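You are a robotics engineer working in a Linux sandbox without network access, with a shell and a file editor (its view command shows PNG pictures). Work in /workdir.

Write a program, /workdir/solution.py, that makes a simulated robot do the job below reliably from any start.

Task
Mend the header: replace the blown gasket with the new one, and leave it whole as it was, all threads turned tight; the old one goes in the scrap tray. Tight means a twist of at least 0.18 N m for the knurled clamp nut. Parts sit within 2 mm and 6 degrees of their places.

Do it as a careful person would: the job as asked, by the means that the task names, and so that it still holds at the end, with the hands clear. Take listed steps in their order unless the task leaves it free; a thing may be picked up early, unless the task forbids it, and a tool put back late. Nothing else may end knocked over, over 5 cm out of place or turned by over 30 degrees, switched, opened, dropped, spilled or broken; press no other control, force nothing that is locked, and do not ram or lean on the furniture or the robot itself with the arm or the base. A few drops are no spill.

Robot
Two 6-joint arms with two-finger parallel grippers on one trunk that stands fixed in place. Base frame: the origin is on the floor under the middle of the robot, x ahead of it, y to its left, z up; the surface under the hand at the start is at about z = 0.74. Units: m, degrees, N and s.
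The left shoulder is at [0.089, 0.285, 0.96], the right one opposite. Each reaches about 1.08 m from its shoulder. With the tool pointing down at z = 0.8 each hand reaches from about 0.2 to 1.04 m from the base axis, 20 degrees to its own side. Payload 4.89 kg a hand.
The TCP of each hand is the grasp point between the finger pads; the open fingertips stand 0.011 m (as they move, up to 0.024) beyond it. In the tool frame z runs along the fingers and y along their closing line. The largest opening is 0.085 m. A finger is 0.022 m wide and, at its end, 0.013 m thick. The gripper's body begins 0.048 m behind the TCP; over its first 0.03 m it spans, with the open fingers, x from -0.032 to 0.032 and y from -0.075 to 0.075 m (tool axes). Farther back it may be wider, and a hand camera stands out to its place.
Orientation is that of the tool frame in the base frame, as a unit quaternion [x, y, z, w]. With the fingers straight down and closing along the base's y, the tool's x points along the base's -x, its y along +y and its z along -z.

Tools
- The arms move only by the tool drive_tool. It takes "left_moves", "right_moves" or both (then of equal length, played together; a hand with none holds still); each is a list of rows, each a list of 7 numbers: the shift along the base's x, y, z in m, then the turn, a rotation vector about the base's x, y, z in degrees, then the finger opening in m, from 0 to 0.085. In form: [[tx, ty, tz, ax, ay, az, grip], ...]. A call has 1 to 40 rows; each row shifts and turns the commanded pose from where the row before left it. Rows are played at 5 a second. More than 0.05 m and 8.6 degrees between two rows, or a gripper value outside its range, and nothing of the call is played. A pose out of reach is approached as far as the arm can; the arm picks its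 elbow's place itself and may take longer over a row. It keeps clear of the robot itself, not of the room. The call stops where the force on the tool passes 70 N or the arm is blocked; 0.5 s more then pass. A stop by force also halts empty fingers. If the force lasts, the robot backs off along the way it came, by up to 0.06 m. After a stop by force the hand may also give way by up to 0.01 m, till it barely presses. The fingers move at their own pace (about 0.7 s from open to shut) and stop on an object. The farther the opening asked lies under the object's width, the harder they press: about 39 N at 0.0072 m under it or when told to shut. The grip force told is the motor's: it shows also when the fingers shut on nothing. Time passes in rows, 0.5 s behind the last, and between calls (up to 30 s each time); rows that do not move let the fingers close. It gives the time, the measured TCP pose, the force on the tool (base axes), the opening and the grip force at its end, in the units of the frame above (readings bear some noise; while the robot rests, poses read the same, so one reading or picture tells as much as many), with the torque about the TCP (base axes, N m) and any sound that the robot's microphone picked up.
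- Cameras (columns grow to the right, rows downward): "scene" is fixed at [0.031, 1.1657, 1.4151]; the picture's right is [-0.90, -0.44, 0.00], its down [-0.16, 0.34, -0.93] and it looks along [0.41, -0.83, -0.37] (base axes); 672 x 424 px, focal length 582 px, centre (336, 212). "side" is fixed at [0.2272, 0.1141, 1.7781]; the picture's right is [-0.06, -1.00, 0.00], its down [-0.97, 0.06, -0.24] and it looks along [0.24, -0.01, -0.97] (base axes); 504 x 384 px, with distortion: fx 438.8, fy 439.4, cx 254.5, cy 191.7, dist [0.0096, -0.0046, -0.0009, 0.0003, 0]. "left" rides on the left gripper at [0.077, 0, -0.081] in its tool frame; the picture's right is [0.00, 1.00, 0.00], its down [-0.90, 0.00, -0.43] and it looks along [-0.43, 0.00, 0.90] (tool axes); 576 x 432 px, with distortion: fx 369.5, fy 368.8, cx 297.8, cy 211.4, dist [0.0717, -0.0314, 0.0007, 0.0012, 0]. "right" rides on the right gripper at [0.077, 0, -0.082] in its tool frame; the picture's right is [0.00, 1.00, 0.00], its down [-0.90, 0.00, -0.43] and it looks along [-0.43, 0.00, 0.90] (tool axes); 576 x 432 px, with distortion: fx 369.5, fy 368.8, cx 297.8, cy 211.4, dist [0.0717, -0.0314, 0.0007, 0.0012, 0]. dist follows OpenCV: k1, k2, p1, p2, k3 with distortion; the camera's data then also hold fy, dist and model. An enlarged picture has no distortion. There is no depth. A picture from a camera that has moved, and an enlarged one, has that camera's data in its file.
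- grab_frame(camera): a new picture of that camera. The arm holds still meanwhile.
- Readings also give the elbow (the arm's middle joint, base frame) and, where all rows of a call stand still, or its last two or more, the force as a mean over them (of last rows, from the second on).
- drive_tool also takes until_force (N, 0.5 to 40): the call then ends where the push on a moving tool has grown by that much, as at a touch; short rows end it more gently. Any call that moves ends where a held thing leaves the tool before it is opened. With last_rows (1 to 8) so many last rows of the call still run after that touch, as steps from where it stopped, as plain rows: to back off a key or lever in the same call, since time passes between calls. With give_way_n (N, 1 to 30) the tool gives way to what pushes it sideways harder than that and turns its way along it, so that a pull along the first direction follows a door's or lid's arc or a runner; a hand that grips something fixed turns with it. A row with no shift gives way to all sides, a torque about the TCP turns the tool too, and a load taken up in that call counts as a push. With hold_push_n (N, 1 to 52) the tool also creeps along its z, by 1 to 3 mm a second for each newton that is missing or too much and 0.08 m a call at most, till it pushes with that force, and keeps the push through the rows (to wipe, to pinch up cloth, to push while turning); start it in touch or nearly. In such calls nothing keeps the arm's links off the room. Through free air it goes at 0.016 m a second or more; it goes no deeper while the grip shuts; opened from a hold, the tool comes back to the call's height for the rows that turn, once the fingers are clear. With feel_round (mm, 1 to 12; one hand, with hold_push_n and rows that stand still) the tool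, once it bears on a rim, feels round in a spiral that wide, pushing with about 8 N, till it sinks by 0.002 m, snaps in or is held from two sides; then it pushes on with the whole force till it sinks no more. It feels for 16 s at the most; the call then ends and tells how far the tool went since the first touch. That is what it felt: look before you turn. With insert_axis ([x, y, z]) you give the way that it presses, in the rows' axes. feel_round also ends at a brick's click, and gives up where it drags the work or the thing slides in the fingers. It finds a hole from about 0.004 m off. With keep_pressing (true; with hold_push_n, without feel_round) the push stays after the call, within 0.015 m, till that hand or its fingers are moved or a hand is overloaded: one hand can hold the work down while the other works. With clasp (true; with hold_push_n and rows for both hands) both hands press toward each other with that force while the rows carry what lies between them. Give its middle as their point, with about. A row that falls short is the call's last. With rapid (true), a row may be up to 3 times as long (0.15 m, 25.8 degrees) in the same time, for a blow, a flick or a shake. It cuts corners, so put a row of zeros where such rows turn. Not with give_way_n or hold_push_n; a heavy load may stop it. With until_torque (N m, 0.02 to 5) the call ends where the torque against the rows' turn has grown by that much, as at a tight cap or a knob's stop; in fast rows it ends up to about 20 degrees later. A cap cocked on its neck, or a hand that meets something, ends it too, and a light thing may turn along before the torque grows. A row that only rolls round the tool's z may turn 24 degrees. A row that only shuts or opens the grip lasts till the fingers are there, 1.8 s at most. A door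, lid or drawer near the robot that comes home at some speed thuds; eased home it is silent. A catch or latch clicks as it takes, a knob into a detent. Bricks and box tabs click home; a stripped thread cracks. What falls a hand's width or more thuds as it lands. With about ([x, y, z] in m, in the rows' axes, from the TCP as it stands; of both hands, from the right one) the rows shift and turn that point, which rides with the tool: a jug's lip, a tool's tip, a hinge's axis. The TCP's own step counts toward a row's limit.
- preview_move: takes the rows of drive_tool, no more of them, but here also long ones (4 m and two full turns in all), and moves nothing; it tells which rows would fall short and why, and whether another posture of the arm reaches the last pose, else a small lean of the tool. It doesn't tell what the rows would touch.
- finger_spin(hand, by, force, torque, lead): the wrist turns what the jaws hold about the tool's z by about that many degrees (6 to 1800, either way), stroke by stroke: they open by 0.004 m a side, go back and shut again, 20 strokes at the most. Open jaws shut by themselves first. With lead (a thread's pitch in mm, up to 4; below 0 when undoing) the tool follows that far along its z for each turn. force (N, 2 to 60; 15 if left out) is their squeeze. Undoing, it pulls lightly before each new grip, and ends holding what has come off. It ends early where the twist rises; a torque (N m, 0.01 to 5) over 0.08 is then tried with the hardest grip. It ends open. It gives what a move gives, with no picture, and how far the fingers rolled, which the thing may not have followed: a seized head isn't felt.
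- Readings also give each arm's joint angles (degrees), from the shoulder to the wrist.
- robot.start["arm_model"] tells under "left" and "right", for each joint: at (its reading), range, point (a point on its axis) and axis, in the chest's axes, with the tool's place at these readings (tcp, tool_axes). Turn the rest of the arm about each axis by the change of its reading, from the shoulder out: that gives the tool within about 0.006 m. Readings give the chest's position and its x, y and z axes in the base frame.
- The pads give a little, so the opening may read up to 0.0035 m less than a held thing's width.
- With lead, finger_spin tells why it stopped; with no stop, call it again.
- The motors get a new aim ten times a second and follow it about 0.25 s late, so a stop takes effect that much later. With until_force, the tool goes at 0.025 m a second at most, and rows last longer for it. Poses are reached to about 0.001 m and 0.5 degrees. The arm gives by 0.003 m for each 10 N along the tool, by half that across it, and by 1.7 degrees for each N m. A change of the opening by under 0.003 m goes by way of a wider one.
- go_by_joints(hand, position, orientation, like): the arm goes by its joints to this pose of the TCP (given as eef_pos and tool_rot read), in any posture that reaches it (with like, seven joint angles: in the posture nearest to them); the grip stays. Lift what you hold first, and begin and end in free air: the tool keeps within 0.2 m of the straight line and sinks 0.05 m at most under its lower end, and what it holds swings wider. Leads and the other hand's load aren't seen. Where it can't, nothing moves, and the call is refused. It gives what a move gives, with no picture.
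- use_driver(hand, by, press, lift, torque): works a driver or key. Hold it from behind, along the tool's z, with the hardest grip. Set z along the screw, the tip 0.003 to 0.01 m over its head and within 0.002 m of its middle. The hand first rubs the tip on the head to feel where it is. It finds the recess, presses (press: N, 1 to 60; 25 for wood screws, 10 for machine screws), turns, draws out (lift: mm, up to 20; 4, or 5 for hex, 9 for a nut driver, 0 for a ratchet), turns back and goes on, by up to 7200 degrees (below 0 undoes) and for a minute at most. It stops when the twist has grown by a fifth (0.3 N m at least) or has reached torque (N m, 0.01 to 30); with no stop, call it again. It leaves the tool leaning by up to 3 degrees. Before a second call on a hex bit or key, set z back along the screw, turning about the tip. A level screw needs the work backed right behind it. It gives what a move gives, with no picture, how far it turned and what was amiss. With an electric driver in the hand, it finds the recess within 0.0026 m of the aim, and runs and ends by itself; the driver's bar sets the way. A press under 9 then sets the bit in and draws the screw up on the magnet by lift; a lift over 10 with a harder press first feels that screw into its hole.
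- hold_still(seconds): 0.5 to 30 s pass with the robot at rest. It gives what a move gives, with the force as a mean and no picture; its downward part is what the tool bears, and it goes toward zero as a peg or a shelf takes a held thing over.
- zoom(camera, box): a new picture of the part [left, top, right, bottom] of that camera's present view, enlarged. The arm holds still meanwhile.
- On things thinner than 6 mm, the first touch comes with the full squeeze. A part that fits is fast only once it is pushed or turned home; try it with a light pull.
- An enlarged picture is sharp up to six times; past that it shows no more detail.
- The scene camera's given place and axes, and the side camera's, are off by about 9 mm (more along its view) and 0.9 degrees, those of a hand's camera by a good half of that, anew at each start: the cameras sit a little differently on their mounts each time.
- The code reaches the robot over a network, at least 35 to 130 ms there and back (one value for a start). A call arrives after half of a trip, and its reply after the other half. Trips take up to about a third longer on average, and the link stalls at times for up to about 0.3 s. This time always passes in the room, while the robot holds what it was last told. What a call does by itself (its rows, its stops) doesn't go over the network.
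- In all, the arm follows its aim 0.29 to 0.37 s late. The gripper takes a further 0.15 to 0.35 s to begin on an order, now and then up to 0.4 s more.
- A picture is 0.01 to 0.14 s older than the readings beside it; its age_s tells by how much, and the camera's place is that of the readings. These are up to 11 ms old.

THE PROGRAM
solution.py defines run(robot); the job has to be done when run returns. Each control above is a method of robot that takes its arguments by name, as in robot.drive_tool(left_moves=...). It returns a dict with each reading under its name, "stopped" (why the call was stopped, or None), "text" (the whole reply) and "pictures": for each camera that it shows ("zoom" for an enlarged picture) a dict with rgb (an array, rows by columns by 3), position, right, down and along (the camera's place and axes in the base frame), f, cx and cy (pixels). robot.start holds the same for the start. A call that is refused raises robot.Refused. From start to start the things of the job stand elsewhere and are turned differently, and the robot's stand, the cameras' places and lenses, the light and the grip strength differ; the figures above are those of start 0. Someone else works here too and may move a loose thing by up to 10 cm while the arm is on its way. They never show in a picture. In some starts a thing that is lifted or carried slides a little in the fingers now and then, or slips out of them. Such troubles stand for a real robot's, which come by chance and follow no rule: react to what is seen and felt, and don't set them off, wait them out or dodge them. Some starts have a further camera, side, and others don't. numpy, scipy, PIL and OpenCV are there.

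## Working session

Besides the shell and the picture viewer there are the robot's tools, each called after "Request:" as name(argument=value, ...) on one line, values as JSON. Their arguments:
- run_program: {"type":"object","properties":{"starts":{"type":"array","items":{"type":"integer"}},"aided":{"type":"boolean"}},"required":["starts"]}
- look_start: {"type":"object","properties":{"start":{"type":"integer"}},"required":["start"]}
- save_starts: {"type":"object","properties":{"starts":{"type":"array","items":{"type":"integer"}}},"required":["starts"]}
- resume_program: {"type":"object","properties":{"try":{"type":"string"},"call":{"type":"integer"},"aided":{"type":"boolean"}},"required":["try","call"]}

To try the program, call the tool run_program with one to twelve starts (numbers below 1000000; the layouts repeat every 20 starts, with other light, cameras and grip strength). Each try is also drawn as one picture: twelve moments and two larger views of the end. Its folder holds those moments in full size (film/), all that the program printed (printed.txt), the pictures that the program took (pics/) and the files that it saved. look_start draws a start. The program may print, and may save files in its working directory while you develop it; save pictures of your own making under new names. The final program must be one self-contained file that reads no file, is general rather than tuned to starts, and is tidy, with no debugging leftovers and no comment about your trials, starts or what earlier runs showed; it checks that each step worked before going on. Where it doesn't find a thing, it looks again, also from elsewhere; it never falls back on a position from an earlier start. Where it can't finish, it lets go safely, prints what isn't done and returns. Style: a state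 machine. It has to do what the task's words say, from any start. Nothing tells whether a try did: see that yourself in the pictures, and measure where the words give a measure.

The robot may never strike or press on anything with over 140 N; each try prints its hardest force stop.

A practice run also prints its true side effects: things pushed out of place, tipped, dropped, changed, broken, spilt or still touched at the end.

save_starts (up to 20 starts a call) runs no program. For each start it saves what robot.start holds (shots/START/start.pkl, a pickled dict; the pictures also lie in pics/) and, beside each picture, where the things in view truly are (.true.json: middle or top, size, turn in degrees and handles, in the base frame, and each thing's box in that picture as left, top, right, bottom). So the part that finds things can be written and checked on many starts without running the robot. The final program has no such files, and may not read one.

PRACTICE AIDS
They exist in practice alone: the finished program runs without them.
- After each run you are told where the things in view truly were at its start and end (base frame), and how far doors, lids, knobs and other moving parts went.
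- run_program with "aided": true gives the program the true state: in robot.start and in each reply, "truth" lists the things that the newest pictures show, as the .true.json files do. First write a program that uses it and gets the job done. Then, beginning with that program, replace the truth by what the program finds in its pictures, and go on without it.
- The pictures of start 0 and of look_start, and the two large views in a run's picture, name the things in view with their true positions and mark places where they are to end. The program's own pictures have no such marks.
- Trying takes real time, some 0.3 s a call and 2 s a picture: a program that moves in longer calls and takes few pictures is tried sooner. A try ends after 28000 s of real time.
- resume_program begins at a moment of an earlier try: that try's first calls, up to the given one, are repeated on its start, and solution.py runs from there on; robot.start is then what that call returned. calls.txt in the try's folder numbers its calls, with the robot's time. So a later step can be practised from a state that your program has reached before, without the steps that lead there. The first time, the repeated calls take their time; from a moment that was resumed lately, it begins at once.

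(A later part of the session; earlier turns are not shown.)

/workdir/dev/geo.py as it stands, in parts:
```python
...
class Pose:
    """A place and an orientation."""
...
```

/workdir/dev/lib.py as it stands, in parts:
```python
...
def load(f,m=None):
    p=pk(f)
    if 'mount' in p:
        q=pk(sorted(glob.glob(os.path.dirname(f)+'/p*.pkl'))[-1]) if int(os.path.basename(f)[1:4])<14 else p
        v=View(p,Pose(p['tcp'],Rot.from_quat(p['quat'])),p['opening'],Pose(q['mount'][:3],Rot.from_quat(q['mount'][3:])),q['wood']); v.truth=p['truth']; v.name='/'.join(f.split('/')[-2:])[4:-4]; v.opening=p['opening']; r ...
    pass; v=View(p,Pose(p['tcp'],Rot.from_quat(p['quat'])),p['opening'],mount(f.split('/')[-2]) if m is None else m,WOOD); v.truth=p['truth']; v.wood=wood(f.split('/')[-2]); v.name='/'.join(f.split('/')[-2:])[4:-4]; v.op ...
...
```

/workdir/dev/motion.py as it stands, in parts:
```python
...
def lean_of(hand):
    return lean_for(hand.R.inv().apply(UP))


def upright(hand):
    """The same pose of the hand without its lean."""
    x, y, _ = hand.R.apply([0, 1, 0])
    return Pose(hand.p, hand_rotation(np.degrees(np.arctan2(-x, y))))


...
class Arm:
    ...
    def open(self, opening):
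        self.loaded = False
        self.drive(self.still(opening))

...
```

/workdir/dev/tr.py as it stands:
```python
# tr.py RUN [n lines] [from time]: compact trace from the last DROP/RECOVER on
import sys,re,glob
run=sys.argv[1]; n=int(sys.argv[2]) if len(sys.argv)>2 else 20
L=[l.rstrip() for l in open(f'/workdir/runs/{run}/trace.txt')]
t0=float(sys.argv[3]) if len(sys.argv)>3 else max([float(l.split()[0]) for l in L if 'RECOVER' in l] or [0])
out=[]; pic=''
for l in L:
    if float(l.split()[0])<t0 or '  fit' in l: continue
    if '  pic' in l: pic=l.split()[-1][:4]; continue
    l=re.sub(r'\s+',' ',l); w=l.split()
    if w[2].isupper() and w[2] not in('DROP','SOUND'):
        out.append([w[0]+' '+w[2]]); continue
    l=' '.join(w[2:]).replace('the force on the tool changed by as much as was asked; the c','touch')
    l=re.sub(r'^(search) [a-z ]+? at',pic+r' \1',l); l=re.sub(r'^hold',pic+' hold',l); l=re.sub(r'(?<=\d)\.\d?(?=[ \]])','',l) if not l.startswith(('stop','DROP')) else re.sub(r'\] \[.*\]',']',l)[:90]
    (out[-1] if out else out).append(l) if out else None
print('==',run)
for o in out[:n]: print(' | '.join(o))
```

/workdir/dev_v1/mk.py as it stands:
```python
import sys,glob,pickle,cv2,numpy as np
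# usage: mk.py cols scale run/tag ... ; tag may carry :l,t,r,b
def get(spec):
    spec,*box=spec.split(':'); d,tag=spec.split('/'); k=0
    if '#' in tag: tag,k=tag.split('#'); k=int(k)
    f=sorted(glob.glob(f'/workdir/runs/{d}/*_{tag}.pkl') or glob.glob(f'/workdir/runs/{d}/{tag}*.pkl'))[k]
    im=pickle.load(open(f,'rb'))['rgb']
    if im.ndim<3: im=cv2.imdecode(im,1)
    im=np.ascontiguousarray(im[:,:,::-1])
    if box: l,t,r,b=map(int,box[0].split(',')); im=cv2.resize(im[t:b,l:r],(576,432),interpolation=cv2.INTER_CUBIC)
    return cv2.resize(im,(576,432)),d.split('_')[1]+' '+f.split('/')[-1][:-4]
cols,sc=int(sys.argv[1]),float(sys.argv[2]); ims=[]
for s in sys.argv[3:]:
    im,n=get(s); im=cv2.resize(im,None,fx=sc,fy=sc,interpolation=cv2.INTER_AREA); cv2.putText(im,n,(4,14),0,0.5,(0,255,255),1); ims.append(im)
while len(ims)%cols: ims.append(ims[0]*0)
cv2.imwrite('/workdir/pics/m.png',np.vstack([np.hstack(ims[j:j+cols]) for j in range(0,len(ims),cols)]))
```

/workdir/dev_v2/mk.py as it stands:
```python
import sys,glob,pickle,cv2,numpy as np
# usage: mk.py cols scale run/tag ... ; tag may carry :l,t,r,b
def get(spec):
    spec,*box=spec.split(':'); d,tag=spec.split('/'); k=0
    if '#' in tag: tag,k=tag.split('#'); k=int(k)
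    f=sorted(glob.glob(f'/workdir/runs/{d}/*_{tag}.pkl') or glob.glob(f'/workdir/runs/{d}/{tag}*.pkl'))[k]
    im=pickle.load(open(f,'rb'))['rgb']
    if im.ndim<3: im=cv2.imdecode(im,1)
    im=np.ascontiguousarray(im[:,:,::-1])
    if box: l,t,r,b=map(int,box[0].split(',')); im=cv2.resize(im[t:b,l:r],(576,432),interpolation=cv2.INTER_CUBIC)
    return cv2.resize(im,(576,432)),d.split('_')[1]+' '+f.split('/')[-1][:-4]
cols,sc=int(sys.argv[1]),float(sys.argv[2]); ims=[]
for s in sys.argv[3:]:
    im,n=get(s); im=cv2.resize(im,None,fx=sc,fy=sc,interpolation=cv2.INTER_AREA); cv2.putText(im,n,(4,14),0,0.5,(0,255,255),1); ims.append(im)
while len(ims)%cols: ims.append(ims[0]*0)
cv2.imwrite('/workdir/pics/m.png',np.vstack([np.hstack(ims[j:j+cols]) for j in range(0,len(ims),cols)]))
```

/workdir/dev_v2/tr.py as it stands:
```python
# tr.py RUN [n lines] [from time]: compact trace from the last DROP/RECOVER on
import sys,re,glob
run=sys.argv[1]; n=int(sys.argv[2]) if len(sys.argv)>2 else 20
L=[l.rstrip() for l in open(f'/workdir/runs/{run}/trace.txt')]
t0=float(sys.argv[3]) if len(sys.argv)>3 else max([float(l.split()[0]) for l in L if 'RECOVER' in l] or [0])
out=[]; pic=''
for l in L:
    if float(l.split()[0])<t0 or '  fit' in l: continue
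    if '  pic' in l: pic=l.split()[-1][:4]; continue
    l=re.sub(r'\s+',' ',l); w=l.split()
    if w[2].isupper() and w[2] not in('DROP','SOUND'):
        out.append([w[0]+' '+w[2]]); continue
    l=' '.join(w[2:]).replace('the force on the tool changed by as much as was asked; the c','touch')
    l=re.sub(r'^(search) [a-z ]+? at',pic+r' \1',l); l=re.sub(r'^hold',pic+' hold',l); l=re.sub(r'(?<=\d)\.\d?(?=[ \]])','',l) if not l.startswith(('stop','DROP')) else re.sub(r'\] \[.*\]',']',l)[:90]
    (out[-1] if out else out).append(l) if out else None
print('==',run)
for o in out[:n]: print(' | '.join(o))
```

Request:
run_program(starts=[18,26,27,28,29,30,31,33,34,35,36,37], aided=true)

```text
start 18: the program ran to its end; ended at 1061 s after 407 calls; force stops 0; side effects: none; picture: runs/025_start18/film.png
truly, at the start (base frame, m): new gasket middle [0.44, 0.024, 0.759], turned -101.0 degrees; header casting middle [0.456, 0.175, 0.788], turned -90.0 degrees; clamp yoke middle [0.427, 0.175, 0.798], turned -90.0 degrees; knurled clamp nut middle [0.427, 0.21, 0.823], turned -90.0 degrees; knurled clamp nut middle [0.427, 0.14, 0.823], turned -90.0 degrees; blown gasket middle [0.427, 0.175, 0.771], turned -90.0 degrees; scrap tray top [0.316, 0.001, 0.744], turned -83.0 degrees; wet header leaflet middle [0.625, 0.103, 0.873], turned -92.0 degrees; gasket rest middle [0.44, 0.024, 0.749], turned -101.0 degrees; scrap tray middle [0.316, 0.001, 0.751], turned -83.0 degrees; whistle lever middle [0.333, -0.209, 0.764], turned -90.0 degrees
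truly, at the end (base frame, m): new gasket middle [0.295, 0.051, 0.741], turned 180.0 degrees; header casting middle [0.259, 0.146, 0.756], turned 164.0 degrees; clamp yoke middle [0.436, -0.082, 0.757], turned -135.0 degrees; knurled clamp nut middle [0.275, 0.246, 0.748], turned 46.0 degrees; knurled clamp nut middle [0.323, 0.11, 0.748], turned 38.0 degrees; blown gasket middle [0.222, -0.038, 0.747], turned -54.0 degrees; scrap tray top [0.247, -0.03, 0.748], turned -56.0 degrees; wet header leaflet middle [0.625, 0.103, 0.873], turned -92.0 degrees; whistle bell middle [0.333, -0.435, 0.773], turned -90.0 degrees; gasket rest middle [0.334, -0.009, 0.749], turned -71.0 degrees; whistle leaflet middle [0.631, -0.335, 0.873], turned -90.0 degrees; spacer sleeve middle [0.333, -0.37, 0.771], turned -90.0 degrees; scrap tray middle [0.247, -0.03, 0.755], turned -56.0 degrees; valve bonnet middle [0.263, -0.385, 0.768], turned -90.0 degrees; acorn nut middle [0.339, -0.313, 0.763], turned -90.0 degrees; whistle parts board middle [0.299, -0.335, 0.753], turned -90.0 degrees
Stopped: the new gasket does not get to the header. Not done: new gasket to the header, casting to the header, yoke to the header, first nut to the header, second nut to the header.
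t 1061 {'find': 45, 'drop': 4, 'recover': 5, 'set_right': 0, 'drag': 9, 'back_off': 1}

start 26: the program ran to its end; ended at 473 s after 187 calls; force stops 0; side effects: none; picture: runs/025_start26/film.png
truly, at the start (base frame, m): new gasket middle [0.562, -0.013, 0.759], turned -97.0 degrees; header casting middle [0.606, 0.175, 0.788], turned -90.0 degrees; clamp yoke middle [0.577, 0.175, 0.798], turned -90.0 degrees; knurled clamp nut middle [0.577, 0.21, 0.823], turned -90.0 degrees; knurled clamp nut middle [0.577, 0.14, 0.823], turned -90.0 degrees; blown gasket middle [0.577, 0.175, 0.771], turned -90.0 degrees; scrap tray top [0.458, 0.053, 0.744], turned -91.0 degrees; gasket rest middle [0.562, -0.013, 0.749], turned -97.0 degrees; whistle lever middle [0.483, -0.209, 0.764], turned -90.0 degrees; valve spring middle [0.413, -0.16, 0.759], turned -90.0 degrees; scrap tray middle [0.458, 0.053, 0.751], turned -91.0 degrees; steel ball middle [0.413, -0.21, 0.761], turned -90.0 degrees; wet header leaflet middle [0.778, 0.103, 0.873], turned -90.0 degrees; valve plunger middle [0.413, -0.265, 0.763], turned -90.0 degrees; acorn nut middle [0.489, -0.313, 0.763], turned -90.0 degrees; pivot pin middle [0.41, -0.32, 0.761], turned -90.0 degrees
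truly, at the end (base frame, m): new gasket middle [0.561, -0.015, 0.759], turned -97.0 degrees; header casting middle [0.365, 0.127, 0.756], turned -57.0 degrees; clamp yoke middle [0.597, -0.096, 0.757], turned 178.0 degrees; knurled clamp nut middle [0.428, 0.255, 0.748], turned 74.0 degrees; knurled clamp nut middle [0.596, 0.053, 0.748], turned 18.0 degrees; blown gasket middle [0.577, 0.176, 0.771], turned -90.0 degrees; scrap tray top [0.46, 0.047, 0.744], turned -90.0 degrees; scrap tray middle [0.46, 0.047, 0.751], turned -90.0 degrees; gasket rest middle [0.562, -0.014, 0.749], turned -97.0 degrees; whistle bell middle [0.483, -0.435, 0.773], turned -90.0 degrees; valve spring middle [0.413, -0.16, 0.759], turned -90.0 degrees; copper washer middle [0.413, -0.45, 0.759], turned -90.0 degrees; valve bonnet middle [0.413, -0.385, 0.768], turned -90.0 degrees; spacer sleeve middle [0.483, -0.37, 0.771], turned -90.0 degrees; steel ball middle [0.413, -0.21, 0.761], turned -90.0 degrees; pivot pin middle [0.41, -0.32, 0.761], turned -90.0 degrees
Stopped: the hand cannot reach where it must for the casting. Not done: casting to the bench, old gasket to the tray, new gasket to the header, casting to the header, yoke to the header, first nut to the header, second nut to the header.
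t 473 {'find': 12, 'drop': 4, 'recover': 4, 'set_right': 0, 'drag': 1, 'back_off': 0}

start 27: the program ran to its end; ended at 1210 s after 482 calls; force stops 0; side effects: none; picture: runs/025_start27/film.png
truly, at the start (base frame, m): new gasket middle [0.536, -0.179, 0.759], turned -98.0 degrees; header casting middle [0.556, 0.025, 0.788], turned -90.0 degrees; clamp yoke middle [0.527, 0.025, 0.798], turned -90.0 degrees; knurled clamp nut middle [0.527, 0.06, 0.823], turned -90.0 degrees; knurled clamp nut middle [0.527, -0.01, 0.823], turned -90.0 degrees; blown gasket middle [0.527, 0.025, 0.771], turned -90.0 degrees; scrap tray top [0.393, -0.168, 0.744], turned -72.0 degrees; whistle leaflet middle [0.731, -0.485, 0.873], turned -90.0 degrees; whistle lever middle [0.433, -0.359, 0.764], turned -90.0 degrees; acorn nut middle [0.439, -0.463, 0.763], turned -90.0 degrees; spacer sleeve middle [0.433, -0.52, 0.771], turned -90.0 degrees; wet header leaflet middle [0.731, -0.045, 0.873], turned -90.0 degrees; gasket rest middle [0.536, -0.179, 0.749], turned -98.0 degrees; whistle bell middle [0.433, -0.585, 0.773], turned -90.0 degrees; whistle parts board middle [0.399, -0.485, 0.753], turned -90.0 degrees; valve plunger middle [0.363, -0.415, 0.763], turned -90.0 degrees
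truly, at the end (base frame, m): new gasket middle [0.527, 0.025, 0.771], turned -91.0 degrees; header casting middle [0.556, 0.025, 0.788], turned -91.0 degrees; clamp yoke middle [0.527, 0.025, 0.798], turned -91.0 degrees; knurled clamp nut middle [0.527, 0.06, 0.823], turned -152.0 degrees; knurled clamp nut middle [0.527, -0.01, 0.823], turned 61.0 degrees; blown gasket middle [0.393, -0.167, 0.745], turned -72.0 degrees; scrap tray top [0.393, -0.168, 0.744], turned -72.0 degrees; wet header leaflet middle [0.731, -0.045, 0.873], turned -90.0 degrees; gasket rest middle [0.536, -0.179, 0.749], turned -98.0 degrees; scrap tray middle [0.393, -0.168, 0.751], turned -72.0 degrees; spacer sleeve middle [0.433, -0.52, 0.771], turned -90.0 degrees; whistle bell middle [0.433, -0.585, 0.773], turned -90.0 degrees; acorn nut middle [0.439, -0.463, 0.763], turned -90.0 degrees; valve bonnet middle [0.363, -0.535, 0.768], turned -90.0 degrees; valve plunger middle [0.363, -0.415, 0.763], turned -90.0 degrees; pivot pin middle [0.36, -0.47, 0.761], turned -90.0 degrees
The header is mended.
t 1210 {'find': 29, 'drop': 3, 'recover': 3, 'set_right': 4, 'drag': 0, 'back_off': 0}

start 28: the program ran to its end; ended at 994 s after 330 calls; force stops 0; side effects: none; picture: runs/025_start28/film.png
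truly, at the start (base frame, m): new gasket middle [0.566, -0.106, 0.759], turned -99.0 degrees; header casting middle [0.556, 0.075, 0.788], turned -90.0 degrees; clamp yoke middle [0.527, 0.075, 0.798], turned -90.0 degrees; knurled clamp nut middle [0.527, 0.11, 0.823], turned -90.0 degrees; knurled clamp nut middle [0.527, 0.04, 0.823], turned -90.0 degrees; blown gasket middle [0.527, 0.075, 0.771], turned -90.0 degrees; scrap tray top [0.417, -0.077, 0.744], turned -81.0 degrees; whistle leaflet middle [0.731, -0.435, 0.873], turned -90.0 degrees; wet header leaflet middle [0.731, 0.005, 0.873], turned -90.0 degrees; gasket rest middle [0.566, -0.106, 0.749], turned -99.0 degrees; whistle lever middle [0.433, -0.309, 0.764], turned -90.0 degrees; acorn nut middle [0.439, -0.413, 0.763], turned -90.0 degrees; valve spring middle [0.363, -0.26, 0.759], turned -90.0 degrees; scrap tray middle [0.417, -0.077, 0.751], turned -81.0 degrees; steel ball middle [0.363, -0.31, 0.761], turned -90.0 degrees; valve plunger middle [0.363, -0.365, 0.763], turned -90.0 degrees
truly, at the end (base frame, m): new gasket middle [0.566, -0.106, 0.759], turned -99.0 degrees; header casting middle [0.4, 0.046, 0.756], turned 133.0 degrees; clamp yoke middle [0.374, 0.124, 0.751], turned -132.0 degrees; knurled clamp nut middle [0.546, -0.195, 0.748], turned 41.0 degrees; knurled clamp nut middle [0.498, -0.065, 0.748], turned -22.0 degrees; blown gasket middle [0.443, 0.175, 0.741], turned -79.0 degrees; scrap tray top [0.417, -0.077, 0.744], turned -81.0 degrees; scrap tray middle [0.417, -0.077, 0.751], turned -81.0 degrees; gasket rest middle [0.566, -0.106, 0.749], turned -99.0 degrees; wet header leaflet middle [0.731, 0.005, 0.873], turned -90.0 degrees; whistle bell middle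 [0.433, -0.535, 0.773], turned -90.0 degrees; spacer sleeve middle [0.433, -0.47, 0.771], turned -90.0 degrees; valve bonnet middle [0.363, -0.485, 0.768], turned -90.0 degrees; acorn nut middle [0.439, -0.413, 0.763], turned -90.0 degrees; copper washer middle [0.363, -0.55, 0.759], turned -90.0 degrees; pivot pin middle [0.36, -0.42, 0.761], turned -90.0 degrees
Stopped: the old gasket does not get to the tray. Not done: old gasket to the tray, new gasket to the header, casting to the header, yoke to the header, first nut to the header, second nut to the header.
t 994 {'find': 34, 'drop': 2, 'recover': 2, 'set_right': 2, 'drag': 11, 'back_off': 0}

start 29: the program ran to its end; ended at 775 s after 316 calls; force stops 1, the hardest at 70 N; side effects: none; picture: runs/025_start29/film.png
truly, at the start (base frame, m): new gasket middle [0.398, -0.135, 0.759], turned -84.0 degrees; header casting middle [0.456, 0.075, 0.788], turned -90.0 degrees; clamp yoke middle [0.427, 0.075, 0.798], turned -90.0 degrees; knurled clamp nut middle [0.427, 0.11, 0.823], turned -90.0 degrees; knurled clamp nut middle [0.427, 0.04, 0.823], turned -90.0 degrees; blown gasket middle [0.427, 0.075, 0.771], turned -90.0 degrees; scrap tray top [0.285, -0.011, 0.744], turned -85.0 degrees; wet header leaflet middle [0.631, 0.005, 0.873], turned -90.0 degrees; gasket rest middle [0.398, -0.135, 0.749], turned -84.0 degrees; whistle leaflet middle [0.631, -0.435, 0.873], turned -90.0 degrees; whistle lever middle [0.333, -0.309, 0.764], turned -90.0 degrees
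truly, at the end (base frame, m): new gasket middle [0.42, -0.05, 0.746], turned -45.0 degrees; header casting middle [0.349, 0.175, 0.756], turned -45.0 degrees; clamp yoke middle [0.486, -0.007, 0.757], turned 9.0 degrees; knurled clamp nut middle [0.267, 0.115, 0.748], turned 57.0 degrees; knurled clamp nut middle [0.327, -0.137, 0.748], turned 40.0 degrees; blown gasket middle [0.286, -0.013, 0.745], turned -85.0 degrees; scrap tray top [0.285, -0.011, 0.744], turned -85.0 degrees; gasket rest middle [0.429, -0.122, 0.749], turned -90.0 degrees; scrap tray middle [0.285, -0.011, 0.751], turned -85.0 degrees; wet header leaflet middle [0.631, 0.005, 0.873], turned -90.0 degrees; whistle lever middle [0.333, -0.309, 0.764], turned -90.0 degrees; whistle leaflet middle [0.631, -0.435, 0.873], turned -90.0 degrees; whistle bell middle [0.333, -0.535, 0.773], turned -90.0 degrees; spacer sleeve middle [0.333, -0.47, 0.771], turned -90.0 degrees; acorn nut middle [0.339, -0.413, 0.763], turned -90.0 degrees; valve bonnet middle [0.263, -0.485, 0.768], turned -90.0 degrees
Stopped: a move was stopped (stopped in row 6 (left hand): the force on the tool passed its limit at 70 N (the readings are from after the stop); the commanded pose is now the measured one). Not done: new gasket to the header, casting to the header, yoke to the header, first nut to the header, second nut to the header.
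t 775 {'find': 28, 'drop': 3, 'recover': 3, 'set_right': 0, 'drag': 8, 'back_off': 3}

start 30: the program ran to its end; ended at 868 s after 294 calls; force stops 0; side effects: none; picture: runs/025_start30/film.png
truly, at the start (base frame, m): new gasket middle [0.51, 0.022, 0.759], turned -104.0 degrees; header casting middle [0.556, 0.175, 0.788], turned -90.0 degrees; clamp yoke middle [0.527, 0.175, 0.798], turned -90.0 degrees; knurled clamp nut middle [0.527, 0.21, 0.823], turned -90.0 degrees; knurled clamp nut middle [0.527, 0.14, 0.823], turned -90.0 degrees; blown gasket middle [0.527, 0.175, 0.771], turned -90.0 degrees; scrap tray top [0.376, 0.004, 0.744], turned -86.0 degrees; wet header leaflet middle [0.732, 0.103, 0.873], turned -91.0 degrees; whistle lever middle [0.433, -0.209, 0.764], turned -90.0 degrees; gasket rest middle [0.51, 0.022, 0.749], turned -104.0 degrees; valve spring middle [0.363, -0.16, 0.759], turned -90.0 degrees; whistle leaflet middle [0.731, -0.335, 0.873], turned -90.0 degrees; steel ball middle [0.363, -0.21, 0.761], turned -90.0 degrees; valve plunger middle [0.363, -0.265, 0.763], turned -90.0 degrees; scrap tray middle [0.376, 0.004, 0.751], turned -86.0 degrees; acorn nut middle [0.439, -0.313, 0.763], turned -90.0 degrees
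truly, at the end (base frame, m): new gasket middle [0.51, 0.022, 0.759], turned -104.0 degrees; header casting middle [0.368, 0.146, 0.756], turned -180.0 degrees; clamp yoke middle [0.547, -0.095, 0.757], turned -90.0 degrees; knurled clamp nut middle [0.426, 0.107, 0.748], turned 31.0 degrees; knurled clamp nut middle [0.385, 0.245, 0.748], turned 74.0 degrees; blown gasket middle [0.464, 0.18, 0.747], turned -80.0 degrees; scrap tray top [0.376, 0.004, 0.744], turned -86.0 degrees; gasket rest middle [0.51, 0.022, 0.749], turned -104.0 degrees; scrap tray middle [0.376, 0.004, 0.751], turned -86.0 degrees; wet header leaflet middle [0.732, 0.103, 0.873], turned -91.0 degrees; whistle bell middle [0.433, -0.435, 0.773], turned -90.0 degrees; spacer sleeve middle [0.433, -0.37, 0.771], turned -90.0 degrees; copper washer middle [0.363, -0.45, 0.759], turned -90.0 degrees; valve bonnet middle [0.363, -0.385, 0.768], turned -90.0 degrees; acorn nut middle [0.439, -0.313, 0.763], turned -90.0 degrees; whistle parts board middle [0.399, -0.335, 0.753], turned -90.0 degrees
Stopped: the old gasket does not get to the tray. Not done: old gasket to the tray, new gasket to the header, casting to the header, yoke to the header, first nut to the header, second nut to the header.
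t 868 {'find': 32, 'drop': 2, 'recover': 2, 'set_right': 0, 'drag': 11, 'back_off': 0}

start 31: the program ran to its end; ended at 997 s after 360 calls; force stops 0; side effects: wh blown was dropped, not set down; picture: runs/025_start31/film.png
truly, at the start (base frame, m): new gasket middle [0.449, -0.091, 0.759], turned -95.0 degrees; header casting middle [0.456, 0.075, 0.788], turned -90.0 degrees; clamp yoke middle [0.427, 0.075, 0.798], turned -90.0 degrees; knurled clamp nut middle [0.427, 0.11, 0.823], turned -90.0 degrees; knurled clamp nut middle [0.427, 0.04, 0.823], turned -90.0 degrees; blown gasket middle [0.427, 0.075, 0.771], turned -90.0 degrees; scrap tray top [0.29, -0.123, 0.744], turned -55.0 degrees; wet header leaflet middle [0.631, 0.005, 0.873], turned -90.0 degrees; whistle leaflet middle [0.631, -0.435, 0.873], turned -90.0 degrees; gasket rest middle [0.449, -0.091, 0.749], turned -95.0 degrees; whistle lever middle [0.333, -0.309, 0.764], turned -90.0 degrees
truly, at the end (base frame, m): new gasket middle [0.45, -0.091, 0.759], turned -96.0 degrees; header casting middle [0.297, 0.066, 0.756], turned 90.0 degrees; clamp yoke middle [0.4, -0.072, 0.757], turned -116.0 degrees; knurled clamp nut middle [0.288, 0.144, 0.748], turned 66.0 degrees; knurled clamp nut middle [0.288, 0.004, 0.748], turned -48.0 degrees; blown gasket middle [0.341, -0.022, 0.741], turned -120.0 degrees; scrap tray top [0.29, -0.123, 0.744], turned -55.0 degrees; scrap tray middle [0.29, -0.123, 0.751], turned -55.0 degrees; gasket rest middle [0.45, -0.091, 0.749], turned -96.0 degrees; valve spring middle [0.263, -0.26, 0.759], turned -90.0 degrees; wet header leaflet middle [0.631, 0.005, 0.873], turned -90.0 degrees; whistle lever middle [0.333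, -0.309, 0.764], turned -90.0 degrees; steel ball middle [0.263, -0.31, 0.761], turned -90.0 degrees; whistle leaflet middle [0.631, -0.435, 0.873], turned -90.0 degrees; whistle bell middle [0.333, -0.535, 0.773], turned -90.0 degrees; spacer sleeve middle [0.333, -0.47, 0.771], turned -90.0 degrees
Stopped: the old gasket does not get to the tray. Not done: old gasket to the tray, new gasket to the header, casting to the header, yoke to the header, first nut to the header, second nut to the header.
t 997 {'find': 37, 'drop': 3, 'recover': 3, 'set_right': 1, 'drag': 16, 'back_off': 0}

start 33: the program ran to its end; ended at 1121 s after 466 calls; force stops 0; side effects: none; picture: runs/025_start33/film.png
truly, at the start (base frame, m): new gasket middle [0.465, -0.073, 0.759], turned -74.0 degrees; header casting middle [0.456, 0.075, 0.788], turned -90.0 degrees; clamp yoke middle [0.427, 0.075, 0.798], turned -90.0 degrees; knurled clamp nut middle [0.427, 0.11, 0.823], turned -90.0 degrees; knurled clamp nut middle [0.427, 0.04, 0.823], turned -90.0 degrees; blown gasket middle [0.427, 0.075, 0.771], turned -90.0 degrees; scrap tray top [0.326, -0.123, 0.744], turned -86.0 degrees; whistle leaflet middle [0.631, -0.435, 0.873], turned -90.0 degrees; wet header leaflet middle [0.633, 0.005, 0.873], turned -89.0 degrees; gasket rest middle [0.465, -0.073, 0.749], turned -74.0 degrees; whistle lever middle [0.333, -0.309, 0.764], turned -90.0 degrees; acorn nut middle [0.339, -0.413, 0.763], turned -90.0 degrees; scrap tray middle [0.326, -0.123, 0.751], turned -86.0 degrees; spacer sleeve middle [0.333, -0.47, 0.771], turned -90.0 degrees; valve plunger middle [0.263, -0.365, 0.763], turned -90.0 degrees; whistle parts board middle [0.299, -0.435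, 0.753], turned -90.0 degrees
truly, at the end (base frame, m): new gasket middle [0.426, 0.074, 0.771], turned -90.0 degrees; header casting middle [0.457, 0.075, 0.788], turned -90.0 degrees; clamp yoke middle [0.324, 0.059, 0.757], turned 146.0 degrees; knurled clamp nut middle [0.285, 0.157, 0.748], turned 24.0 degrees; knurled clamp nut middle [0.328, 0.004, 0.748], turned 73.0 degrees; blown gasket middle [0.325, -0.122, 0.745], turned -85.0 degrees; scrap tray top [0.326, -0.123, 0.744], turned -86.0 degrees; scrap tray middle [0.326, -0.123, 0.751], turned -86.0 degrees; gasket rest middle [0.491, -0.04, 0.749], turned -60.0 degrees; whistle leaflet middle [0.631, -0.435, 0.873], turned -90.0 degrees; whistle bell middle [0.333, -0.535, 0.773], turned -90.0 degrees; spacer sleeve middle [0.333, -0.47, 0.771], turned -90.0 degrees; wet header leaflet middle [0.634, 0.005, 0.873], turned -89.0 degrees; acorn nut middle [0.339, -0.413, 0.763], turned -90.0 degrees; valve bonnet middle [0.263, -0.485, 0.768], turned -90.0 degrees; whistle parts board middle [0.299, -0.435, 0.753], turned -90.0 degrees
Stopped: the yoke does not get to the header. Not done: yoke to the header, first nut to the header, second nut to the header.
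t 1121 {'find': 34, 'drop': 4, 'recover': 4, 'set_right': 8, 'drag': 0, 'back_off': 1}

start 34: the program ran to its end; ended at 789 s after 293 calls; force stops 0; side effects: none; picture: runs/025_start34/film.png
truly, at the start (base frame, m): new gasket middle [0.505, -0.076, 0.759], turned -86.0 degrees; header casting middle [0.506, 0.125, 0.788], turned -90.0 degrees; clamp yoke middle [0.477, 0.125, 0.798], turned -90.0 degrees; knurled clamp nut middle [0.477, 0.16, 0.823], turned -90.0 degrees; knurled clamp nut middle [0.477, 0.09, 0.823], turned -90.0 degrees; blown gasket middle [0.477, 0.125, 0.771], turned -90.0 degrees; scrap tray top [0.348, 0.022, 0.744], turned -91.0 degrees; wet header leaflet middle [0.67, 0.054, 0.873], turned -91.0 degrees; gasket rest middle [0.505, -0.076, 0.749], turned -86.0 degrees; whistle leaflet middle [0.681, -0.385, 0.873], turned -90.0 degrees; whistle lever middle [0.383, -0.259, 0.764], turned -90.0 degrees; valve spring middle [0.313, -0.21, 0.759], turned -90.0 degrees; scrap tray middle [0.348, 0.022, 0.751], turned -91.0 degrees; acorn nut middle [0.389, -0.363, 0.763], turned -90.0 degrees; steel ball middle [0.313, -0.26, 0.761], turned -90.0 degrees
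truly, at the end (base frame, m): new gasket middle [0.506, -0.076, 0.759], turned -88.0 degrees; header casting middle [0.506, 0.124, 0.788], turned -91.0 degrees; clamp yoke middle [0.27, -0.143, 0.757], turned -141.0 degrees; knurled clamp nut middle [0.48, -0.019, 0.748], turned 26.0 degrees; knurled clamp nut middle [0.326, 0.145, 0.748], turned 55.0 degrees; blown gasket middle [0.477, 0.125, 0.771], turned -90.0 degrees; scrap tray top [0.351, -0.08, 0.744], turned -69.0 degrees; valve spring middle [0.313, -0.211, 0.759], turned -99.0 degrees; scrap tray middle [0.351, -0.08, 0.751], turned -69.0 degrees; steel ball middle [0.313, -0.26, 0.761], turned -90.0 degrees; whistle lever middle [0.383, -0.258, 0.763], turned -90.0 degrees; valve plunger middle [0.313, -0.315, 0.763], turned -90.0 degrees; pivot pin middle [0.31, -0.371, 0.761], turned -89.0 degrees; gasket rest middle [0.506, -0.076, 0.749], turned -87.0 degrees; acorn nut middle [0.389, -0.363, 0.763], turned -90.0 degrees; whistle parts board middle [0.349, -0.385, 0.753], turned -90.0 degrees
Stopped: the yoke cannot be set upright. Not done: yoke to the bench, casting to the bench, old gasket to the tray, new gasket to the header, casting to the header, yoke to the header, first nut to the header, second nut to the header.
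t 788 {'find': 21, 'drop': 2, 'recover': 2, 'set_right': 7, 'drag': 3, 'back_off': 2}

start 35: the program ran to its end; ended at 851 s after 315 calls; force stops 0; side effects: none; picture: runs/025_start35/film.png
truly, at the start (base frame, m): new gasket middle [0.432, -0.13, 0.759], turned -113.0 degrees; header casting middle [0.456, 0.075, 0.788], turned -90.0 degrees; clamp yoke middle [0.427, 0.075, 0.798], turned -90.0 degrees; knurled clamp nut middle [0.427, 0.11, 0.823], turned -90.0 degrees; knurled clamp nut middle [0.427, 0.04, 0.823], turned -90.0 degrees; blown gasket middle [0.427, 0.075, 0.771], turned -90.0 degrees; scrap tray top [0.291, -0.052, 0.744], turned -107.0 degrees; wet header leaflet middle [0.631, 0.005, 0.873], turned -90.0 degrees; gasket rest middle [0.432, -0.13, 0.749], turned -113.0 degrees; whistle leaflet middle [0.631, -0.435, 0.873], turned -90.0 degrees; whistle lever middle [0.333, -0.309, 0.764], turned -90.0 degrees; scrap tray middle [0.291, -0.052, 0.751], turned -107.0 degrees; valve spring middle [0.263, -0.26, 0.759], turned -90.0 degrees; steel ball middle [0.263, -0.31, 0.761], turned -90.0 degrees; acorn nut middle [0.339, -0.413, 0.763], turned -90.0 degrees
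truly, at the end (base frame, m): 
Stopped: the yoke cannot be set upright. Not done: yoke to the bench, casting to the bench, old gasket to the tray, new gasket to the header, casting to the header, yoke to the header, first nut to the header, second nut to the header.
t 851 {'find': 23, 'drop': 3, 'recover': 3, 'set_right': 6, 'drag': 1, 'back_off': 0}

start 36: the program ran to its end; ended at 1145 s after 484 calls; force stops 0; side effects: none; picture: runs/025_start36/film.png
truly, at the start (base frame, m): new gasket middle [0.578, -0.118, 0.759], turned -100.0 degrees; header casting middle [0.556, 0.025, 0.788], turned -90.0 degrees; clamp yoke middle [0.527, 0.025, 0.798], turned -90.0 degrees; knurled clamp nut middle [0.527, 0.06, 0.823], turned -90.0 degrees; knurled clamp nut middle [0.527, -0.01, 0.823], turned -90.0 degrees; blown gasket middle [0.527, 0.025, 0.771], turned -90.0 degrees; scrap tray top [0.41, -0.117, 0.744], turned -113.0 degrees; whistle leaflet middle [0.731, -0.485, 0.873], turned -90.0 degrees; wet header leaflet middle [0.731, -0.045, 0.873], turned -90.0 degrees; gasket rest middle [0.578, -0.118, 0.749], turned -100.0 degrees; whistle lever middle [0.433, -0.359, 0.764], turned -90.0 degrees; acorn nut middle [0.439, -0.463, 0.763], turned -90.0 degrees; valve spring middle [0.363, -0.31, 0.759], turned -90.0 degrees; scrap tray middle [0.41, -0.117, 0.751], turned -113.0 degrees; steel ball middle [0.363, -0.36, 0.761], turned -90.0 degrees; valve plunger middle [0.363, -0.415, 0.763], turned -90.0 degrees
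truly, at the end (base frame, m): new gasket middle [0.527, 0.024, 0.771], turned -90.0 degrees; header casting middle [0.557, 0.024, 0.788], turned -90.0 degrees; clamp yoke middle [0.527, 0.025, 0.798], turned -90.0 degrees; knurled clamp nut middle [0.527, 0.06, 0.823], turned 43.0 degrees; knurled clamp nut middle [0.527, -0.01, 0.823], turned 29.0 degrees; blown gasket middle [0.409, -0.126, 0.745], turned -112.0 degrees; scrap tray top [0.405, -0.131, 0.744], turned -111.0 degrees; gasket rest middle [0.578, -0.118, 0.749], turned -100.0 degrees; scrap tray middle [0.405, -0.131, 0.751], turned -111.0 degrees; wet header leaflet middle [0.731, -0.045, 0.873], turned -90.0 degrees; spacer sleeve middle [0.433, -0.52, 0.771], turned -90.0 degrees; whistle bell middle [0.433, -0.585, 0.773], turned -90.0 degrees; acorn nut middle [0.439, -0.463, 0.763], turned -90.0 degrees; valve bonnet middle [0.363, -0.535, 0.768], turned -90.0 degrees; valve plunger middle [0.363, -0.415, 0.763], turned -90.0 degrees; pivot pin middle [0.36, -0.47, 0.761], turned -90.0 degrees
The header is mended.
t 1145 {'find': 29, 'drop': 4, 'recover': 5, 'set_right': 0, 'drag': 0, 'back_off': 0}

start 37: the program ran to its end; ended at 1590 s after 512 calls; force stops 0; side effects: none; picture: runs/025_start37/film.png
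truly, at the start (base frame, m): new gasket middle [0.514, -0.087, 0.759], turned -80.0 degrees; header casting middle [0.556, 0.125, 0.788], turned -90.0 degrees; clamp yoke middle [0.527, 0.125, 0.798], turned -90.0 degrees; knurled clamp nut middle [0.527, 0.16, 0.823], turned -90.0 degrees; knurled clamp nut middle [0.527, 0.09, 0.823], turned -90.0 degrees; blown gasket middle [0.527, 0.125, 0.771], turned -90.0 degrees; scrap tray top [0.389, -0.048, 0.744], turned -103.0 degrees; gasket rest middle [0.514, -0.087, 0.749], turned -80.0 degrees; wet header leaflet middle [0.729, 0.054, 0.873], turned -91.0 degrees; whistle lever middle [0.433, -0.259, 0.764], turned -90.0 degrees; scrap tray middle [0.389, -0.048, 0.751], turned -103.0 degrees; valve spring middle [0.363, -0.21, 0.759], turned -90.0 degrees; steel ball middle [0.363, -0.26, 0.761], turned -90.0 degrees; valve plunger middle [0.363, -0.315, 0.763], turned -90.0 degrees; whistle leaflet middle [0.731, -0.385, 0.873], turned -90.0 degrees; acorn nut middle [0.439, -0.363, 0.763], turned -90.0 degrees
truly, at the end (base frame, m): new gasket middle [0.527, 0.125, 0.771], turned -90.0 degrees; header casting middle [0.556, 0.125, 0.788], turned -90.0 degrees; clamp yoke middle [0.527, 0.125, 0.798], turned -90.0 degrees; knurled clamp nut middle [0.409, 0.158, 0.748], turned 135.0 degrees; knurled clamp nut middle [0.431, 0.049, 0.748], turned 54.0 degrees; blown gasket middle [0.391, -0.047, 0.745], turned -104.0 degrees; scrap tray top [0.39, -0.048, 0.744], turned -103.0 degrees; scrap tray middle [0.39, -0.048, 0.751], turned -103.0 degrees; gasket rest middle [0.514, -0.087, 0.749], turned -80.0 degrees; wet header leaflet middle [0.729, 0.054, 0.873], turned -91.0 degrees; valve spring middle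 [0.363, -0.21, 0.759], turned -90.0 degrees; whistle bell middle [0.433, -0.485, 0.773], turned -90.0 degrees; whistle lever middle [0.433, -0.259, 0.764], turned -90.0 degrees; spacer sleeve middle [0.433, -0.42, 0.771], turned -90.0 degrees; steel ball middle [0.363, -0.26, 0.761], turned -90.0 degrees; valve bonnet middle [0.363, -0.435, 0.768], turned -90.0 degrees
Stopped: the first nut does not get to the header. Not done: first nut to the header, second nut to the header.
t 1590 {'find': 50, 'drop': 3, 'recover': 3, 'set_right': 4, 'drag': 1, 'back_off': 0}
```

```bash
cd /workdir/dev; for s in 28 31 30; do python3 tr.py 025_start$s 12 | cut -c1-330; done
```

```text
== 025_start28
578 RECOVER | askew 0.73 | p045 search [477 48 748] yaw -71 tilt 20 err [-0 0 -0] 0 tilt 158
600 FIND | grip work cost 2068 yaw -72 lean 0 [477 48 764] | p046 search [477 48 748 ] yaw -71 tilt 20 err [ 0 0 -1] 0 tilt 158
607 GRASP | grip work cost 2070 yaw -72 lean 0 [478 48 763]
607 DRAG | stop [0.4777, 0.0488, 0.7778] touch
624 FIND | grip work cost 2061 yaw -72 lean -10 [469 95 764] | askew 0.72 | p048 search [472 73 746] yaw -74 tilt 16 err [ 0 -0 -0] 0 tilt 161
643 FIND | grip work cost 2070 yaw -74 lean -20 [471 79 763] | p049 search [472 73 746] yaw -74 tilt 16 err [ 0 -0 -0] 0 tilt 161
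650 GRASP | grip work cost 2068 yaw -74 lean -20 [471 79 763]
650 DRAG | stop [0.4715, 0.0736, 0.7771] touch
668 FIND | grip work cost 2042 yaw -74 lean 0 [450 113 762] | askew 0.78 | p051 search [470 77 746] yaw -76 tilt 18 err [-0 0 -0] -0 tilt 162
683 FIND | grip work cost 2068 yaw -76 lean -15 [470 81 763] | p052 search [470 77 746] yaw -76 tilt 18 err [ 0 0 -0] -0 tilt 162
689 GRASP | grip work cost 2066 yaw -76 lean -15 [470 82 763]
689 DRAG | stop [0.4707, 0.078, 0.7767] touch
== 025_start31
575 RECOVER | askew 0.77 | p050 search [371 5 749] yaw -138 tilt 12 err [-0 -0 0] 0 tilt 13
593 FIND | grip work cost 2026 yaw -319 lean 0 [371 6 764] | p051 search [371 6 749 ] yaw -138 tilt 12 err [-0 -0 -0] 0 tilt 13
601 GRASP | grip work cost 2024 yaw -319 lean 0 [371 6 764]
601 DRAG | stop [0.3705, 0.0062, 0.7767] touch
617 FIND | grip work cost 2020 yaw -319 lean 0 [329 -9 764] | askew 0.79 | p053 search [349 -1 747 ] yaw -134 tilt 9 err [ 0 -0 1 ] -0 tilt 9
631 FIND | grip work cost 1050 yaw -134 lean 10 [348 -3 763] | p054 search [349 -1 746] yaw -134 tilt 9 err [ 0 -0 0] 0 tilt 9
640 GRASP | grip work cost 1050 yaw -134 lean 10 [348 -3 763]
640 DRAG | stop [0.3497, -0.0024, 0.7735] touch
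660 FIND | grip work cost 1032 yaw -134 lean 10 [313 -32 763] | p055 search [337 -14 740] yaw -132 tilt 0 err [-0 -0 0] 0 tilt 0
665 FIND | grip work cost 1045 yaw -313 lean 0 [337 -14 761] | p056 search [336 -14 740] yaw -132 tilt 0 err [-0 -0 0] 0 tilt 0
675 GRASP | grip work cost 1042 yaw -313 lean 0 [337 -14 761]
675 DRAG | stop [0.337, -0.0134, 0.7661] touch
== 025_start30
391 RECOVER | p037 search [491 136 754] yaw -92 tilt 0 err [-0 -2 2] -0 tilt 0
395 FIND | grip work cost 1047 yaw -272 lean 0 [491 136 770] | p038 search [492 137 753] yaw -92 tilt 0 err [ 0 -1 1] 0 tilt 0
402 GRASP | grip work cost 1058 yaw -272 lean -10 [492 135 769]
402 DRAG | stop [0.4852, 0.1377, 0.7794] touch
423 FIND | grip work cost 26 yaw -272 lean 0 [458 166 772] | askew 0.72 | p040 search [479 151 747] yaw -92 tilt 22 err [ 0 0 -1] -0 tilt 25
443 FIND | grip work cost 2078 yaw -92 lean 25 [480 145 764] | p041 search [479 151 747] yaw -91 tilt 22 err [ 0 0 -1] 0 tilt 25
449 GRASP | grip work cost 2079 yaw -92 lean 25 [480 145 764]
449 DRAG | stop [0.473, 0.1516, 0.7754] touch
469 FIND | grip work cost 2041 yaw -272 lean 0 [446 181 763] | askew 0.74 | p043 search [479 152 747] yaw -92 tilt 23 err [ 0 -0 -1] 0 tilt 25
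485 FIND | grip work cost 2079 yaw -92 lean 25 [480 146 765] | p044 search [479 153 747] yaw -92 tilt 23 err [ 0 -0 -1] 0 tilt 25
491 GRASP | grip work cost 2079 yaw -92 lean 25 [480 146 765]
491 DRAG | stop [0.4748, 0.1526, 0.7759] touch
```

```bash
cd /workdir/dev; python3 mk.py 3 0.8 025_start28/p046 025_start28/p052 025_start31/p051 025_start31/p056 025_start30/p038 025_start30/p044; cat > lg.py <<'E'
import json,sys
from lib import *
L=json.load(open(f'../runs/{sys.argv[1]}/log.json'))
for l in L:
    if float(sys.argv[2])<=l['t']<=float(sys.argv[3]):
        P=Pose(l['pos'],Rot.from_quat(l['quat'])); print(l['n'],l['t'],l['state'],np.round(P.p*1e3,1),'yaw %.0f lean %.0f'%((upright(P).yaw)%360-180,lean_of(P)),l['F'],'op %.1f gf %.0f'%(l['op']*1e3,l['gf']),(l['stopped'] or '').split('): ')[-1][:40],l['sound'] or '',*[t[1:] for t in l['truth'] if len(sys.argv)>4 and sys.argv[4] in t[0]])
E
python3 lg.py 025_start28 607 690 blown; python3 lg.py 025_start31 675 730 blown; python3 tr.py 025_start31 14 675 | cut -c1-200
```

```text
211 610.0 drag [476.4  48.6 889.2] yaw -72 lean 0 [-0.2, -0.3, 0.0] op 0.0 gf 28   [[0.477, 0.048, 0.75], -72.0, 158]
212 613.0 drag [477.6  48.1 889.1] yaw 0 lean 0 [0.6, 0.5, 0.7] op 0.0 gf 29   [[0.477, 0.048, 0.75], -72.0, 158]
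213 614.8 drag [477.2  48.9 801.5] yaw 0 lean 0 [-0.3, -0.2, -0.7] op 0.0 gf 29   [[0.477, 0.048, 0.75], -72.0, 158]
214 617.2 drag [477.7  48.8 777.8] yaw 0 lean 0 [-0.1, -0.1, 0.2] op 0.0 gf 28 the force on the tool changed by as much  [[0.477, 0.048, 0.753], -71.0, 180]
215 622.4 drag [468.   92.2 775.8] yaw 0 lean 0 [-1.4, -1.9, 4.9] op 0.0 gf 28   [[0.471, 0.074, 0.748], -75.0, 161]
216 624.5 drag [468.1  92.5 886.4] yaw 0 lean 0 [0.0, -0.1, 0.6] op 0.0 gf 28   [[0.471, 0.074, 0.748], -75.0, 161]
217 628.4 find [469.6  96.  886.6] yaw -71 lean -10 [-0.4, -0.3, -0.8] op 55.9 gf 0   [[0.471, 0.074, 0.748], -75.0, 161]
219 642.7 find [471.7  76.1 890.3] yaw -180 lean 0 [0.2, 0.6, 0.3] op 55.9 gf 0   [[0.471, 0.074, 0.748], -75.0, 161]
221 649.7 find [471.2  79.5 889. ] yaw -74 lean -20 [-0.2, -0.1, -0.9] op 55.9 gf 0   [[0.471, 0.074, 0.748], -75.0, 161]
223 653.1 drag [471.3  79.5 889. ] yaw -74 lean -20 [-0.5, -0.4, -0.7] op 0.0 gf 31   [[0.471, 0.074, 0.748], -75.0, 161]
224 656.7 drag [471.2  73.6 888.7] yaw -0 lean 0 [-0.9, 0.1, -0.4] op 0.0 gf 30   [[0.471, 0.074, 0.748], -75.0, 161]
225 658.5 drag [471.5  73.3 798.8] yaw -0 lean 0 [-0.4, 0.0, -0.6] op 0.0 gf 31   [[0.471, 0.074, 0.748], -75.0, 161]
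226 660.7 drag [471.5  73.6 777.1] yaw -0 lean 0 [-0.1, -0.5, 1.6] op 0.0 gf 27 the force on the tool changed by as much  [[0.471, 0.074, 0.748], -75.0, 161]
227 665.9 drag [450.2 113.  769.5] yaw -0 lean 0 [-0.2, -0.2, 2.1] op 0.0 gf 31   [[0.47, 0.077, 0.748], -77.0, 162]
228 668.0 drag [450.  113.  888.4] yaw -0 lean 0 [0.2, 0.3, 0.8] op 0.0 gf 31   [[0.47, 0.077, 0.748], -76.0, 162]
229 671.8 find [450.  113.3 888.4] yaw -74 lean -0 [0.0, 0.2, -0.2] op 56.7 gf 0   [[0.47, 0.077, 0.748], -76.0, 162]
231 683.0 find [466.9  84.5 889.6] yaw -150 lean 0 [-0.4, -0.5, -1.0] op 56.7 gf 0   [[0.47, 0.077, 0.748], -76.0, 162]
233 689.1 find [468.7  80.8 889.5] yaw -76 lean -15 [-0.1, -0.7, -1.0] op 56.7 gf 0   [[0.47, 0.077, 0.748], -76.0, 162]
246 675.2 find [336.  -13.5 890.9] yaw 47 lean 0 [0.0, 0.4, -0.1] op 56.3 gf 0   [[0.337, -0.014, 0.741], -133.0, 0]
248 679.0 drag [335.9 -13.5 890.9] yaw 47 lean 0 [-0.8, -0.5, 0.1] op 0.2 gf 24   [[0.337, -0.014, 0.741], -133.0, 0]
249 680.3 drag [337.  -14.1 889.7] yaw 45 lean 0 [0.1, -0.8, -0.1] op 0.2 gf 24   [[0.337, -0.014, 0.741], -133.0, 0]
250 682.2 drag [337.1 -14.1 786.5] yaw 45 lean 0 [0.3, 0.0, 0.0] op 0.2 gf 24   [[0.337, -0.014, 0.741], -133.0, 0]
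251 684.3 drag [337.  -13.4 766.1] yaw 45 lean 0 [-0.1, 0.3, 0.3] op 0.2 gf 30 the force on the tool changed by as much  [[0.337, -0.014, 0.741], -133.0, 0]
252 689.5 drag [371.5 -42.5 765.8] yaw 45 lean 0 [-2.1, 0.6, 3.6] op 0.2 gf 30   [[0.356, -0.036, 0.741], -120.0, 0]
253 691.7 drag [371.5 -41.6 889.9] yaw 45 lean 0 [-0.2, 0.5, 0.7] op 0.2 gf 24   [[0.356, -0.036, 0.741], -120.0, 0]
254 693.7 find [373.8 -40.9 889.3] yaw 47 lean 10 [0.0, -0.7, 0.1] op 56.1 gf 0   [[0.356, -0.036, 0.741], -120.0, 0]
256 700.4 find [355.5 -35.8 890. ] yaw 61 lean -0 [-0.6, 0.7, 0.3] op 56.1 gf 0   [[0.356, -0.036, 0.741], -120.0, 0]
258 705.9 drag [355.5 -35.8 890. ] yaw 61 lean -0 [0.2, 1.2, 0.4] op 0.0 gf 29   [[0.356, -0.036, 0.741], -120.0, 0]
259 707.8 drag [343.1 -38.3 890. ] yaw 90 lean -0 [-0.1, 0.1, 0.8] op 0.0 gf 29   [[0.356, -0.036, 0.741], -120.0, 0]
260 709.7 drag [343.5 -37.8 786.5] yaw 90 lean -0 [0.1, 1.1, -0.4] op 0.0 gf 29   [[0.356, -0.036, 0.741], -120.0, 0]
261 711.9 drag [343.6 -37.9 766.1] yaw 90 lean -0 [-0.5, 0.4, 1.0] op 0.0 gf 30 the force on the tool changed by as much  [[0.356, -0.036, 0.741], -120.0, 0]
262 717.0 drag [322.4   0.9 765.7] yaw 90 lean -0 [1.2, -2.2, 5.8] op 0.0 gf 30   [[0.339, -0.004, 0.741], -120.0, 0]
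263 719.3 drag [322.1   1.8 888.3] yaw 90 lean -0 [0.7, 0.0, 0.3] op 0.0 gf 30   [[0.339, -0.004, 0.741], -121.0, 0]
264 721.7 find [332.2   3.4 888.4] yaw 61 lean -0 [-0.7, 0.3, 0.0] op 56.4 gf 0   [[0.339, -0.004, 0.741], -121.0, 0]
266 729.6 drag [332.2   3.4 888.5] yaw 61 lean -0 [0.6, 0.5, 0.0] op 0.0 gf 32   [[0.339, -0.004, 0.741], -121.0, 0]
== 025_start31
675 GRASP | grip work cost 1042 yaw -313 lean 0 [337 -14 761]
675 DRAG | stop [0.337, -0.0134, 0.7661] touch
692 FIND | grip work cost 1031 yaw -313 lean 10 [373 -41 763] | p057 search [355 -36 740] yaw -119 tilt 0 err [-0 -0 0] 0 tilt 0
694 FIND | grip work cost 1032 yaw -300 lean 0 [356 -36 761] | p058 search [355 -36 740] yaw -119 tilt 0 err [-0 -0 0] 0 tilt 0
700 GRASP | grip work cost 1032 yaw -300 lean 0 [355 -36 761]
700 DRAG | stop [0.3436, -0.0379, 0.7661] touch
719 FIND | grip work cost 1025 yaw -300 lean 0 [333 3 761] | p059 search [338 -4 740] yaw -120 tilt 0 err [-0 -0 0] 0 tilt 0
722 GRASP | grip work cost 1035 yaw -300 lean 0 [339 -5 761]
722 DRAG | stop [0.3379, -0.0049, 0.7659] touch
742 FIND | grip work cost 1034 yaw -300 lean 0 [346 -49 761] | p060 search [347 -35 740] yaw -120 tilt 0 err [-0 -0 0] -0 tilt 0
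744 GRASP | grip work cost 1032 yaw -300 lean 0 [348 -35 761]
744 DRAG | stop [0.3474, -0.0357, 0.7659] touch
767 FIND | grip work cost 1029 yaw -300 lean 0 [340 9 761] | p061 search [342 -2 740] yaw -120 tilt 0 err [ 0 -0 0] -0 tilt 0
770 GRASP | grip work cost 1037 yaw -300 lean 0 [342 -2 761]
```

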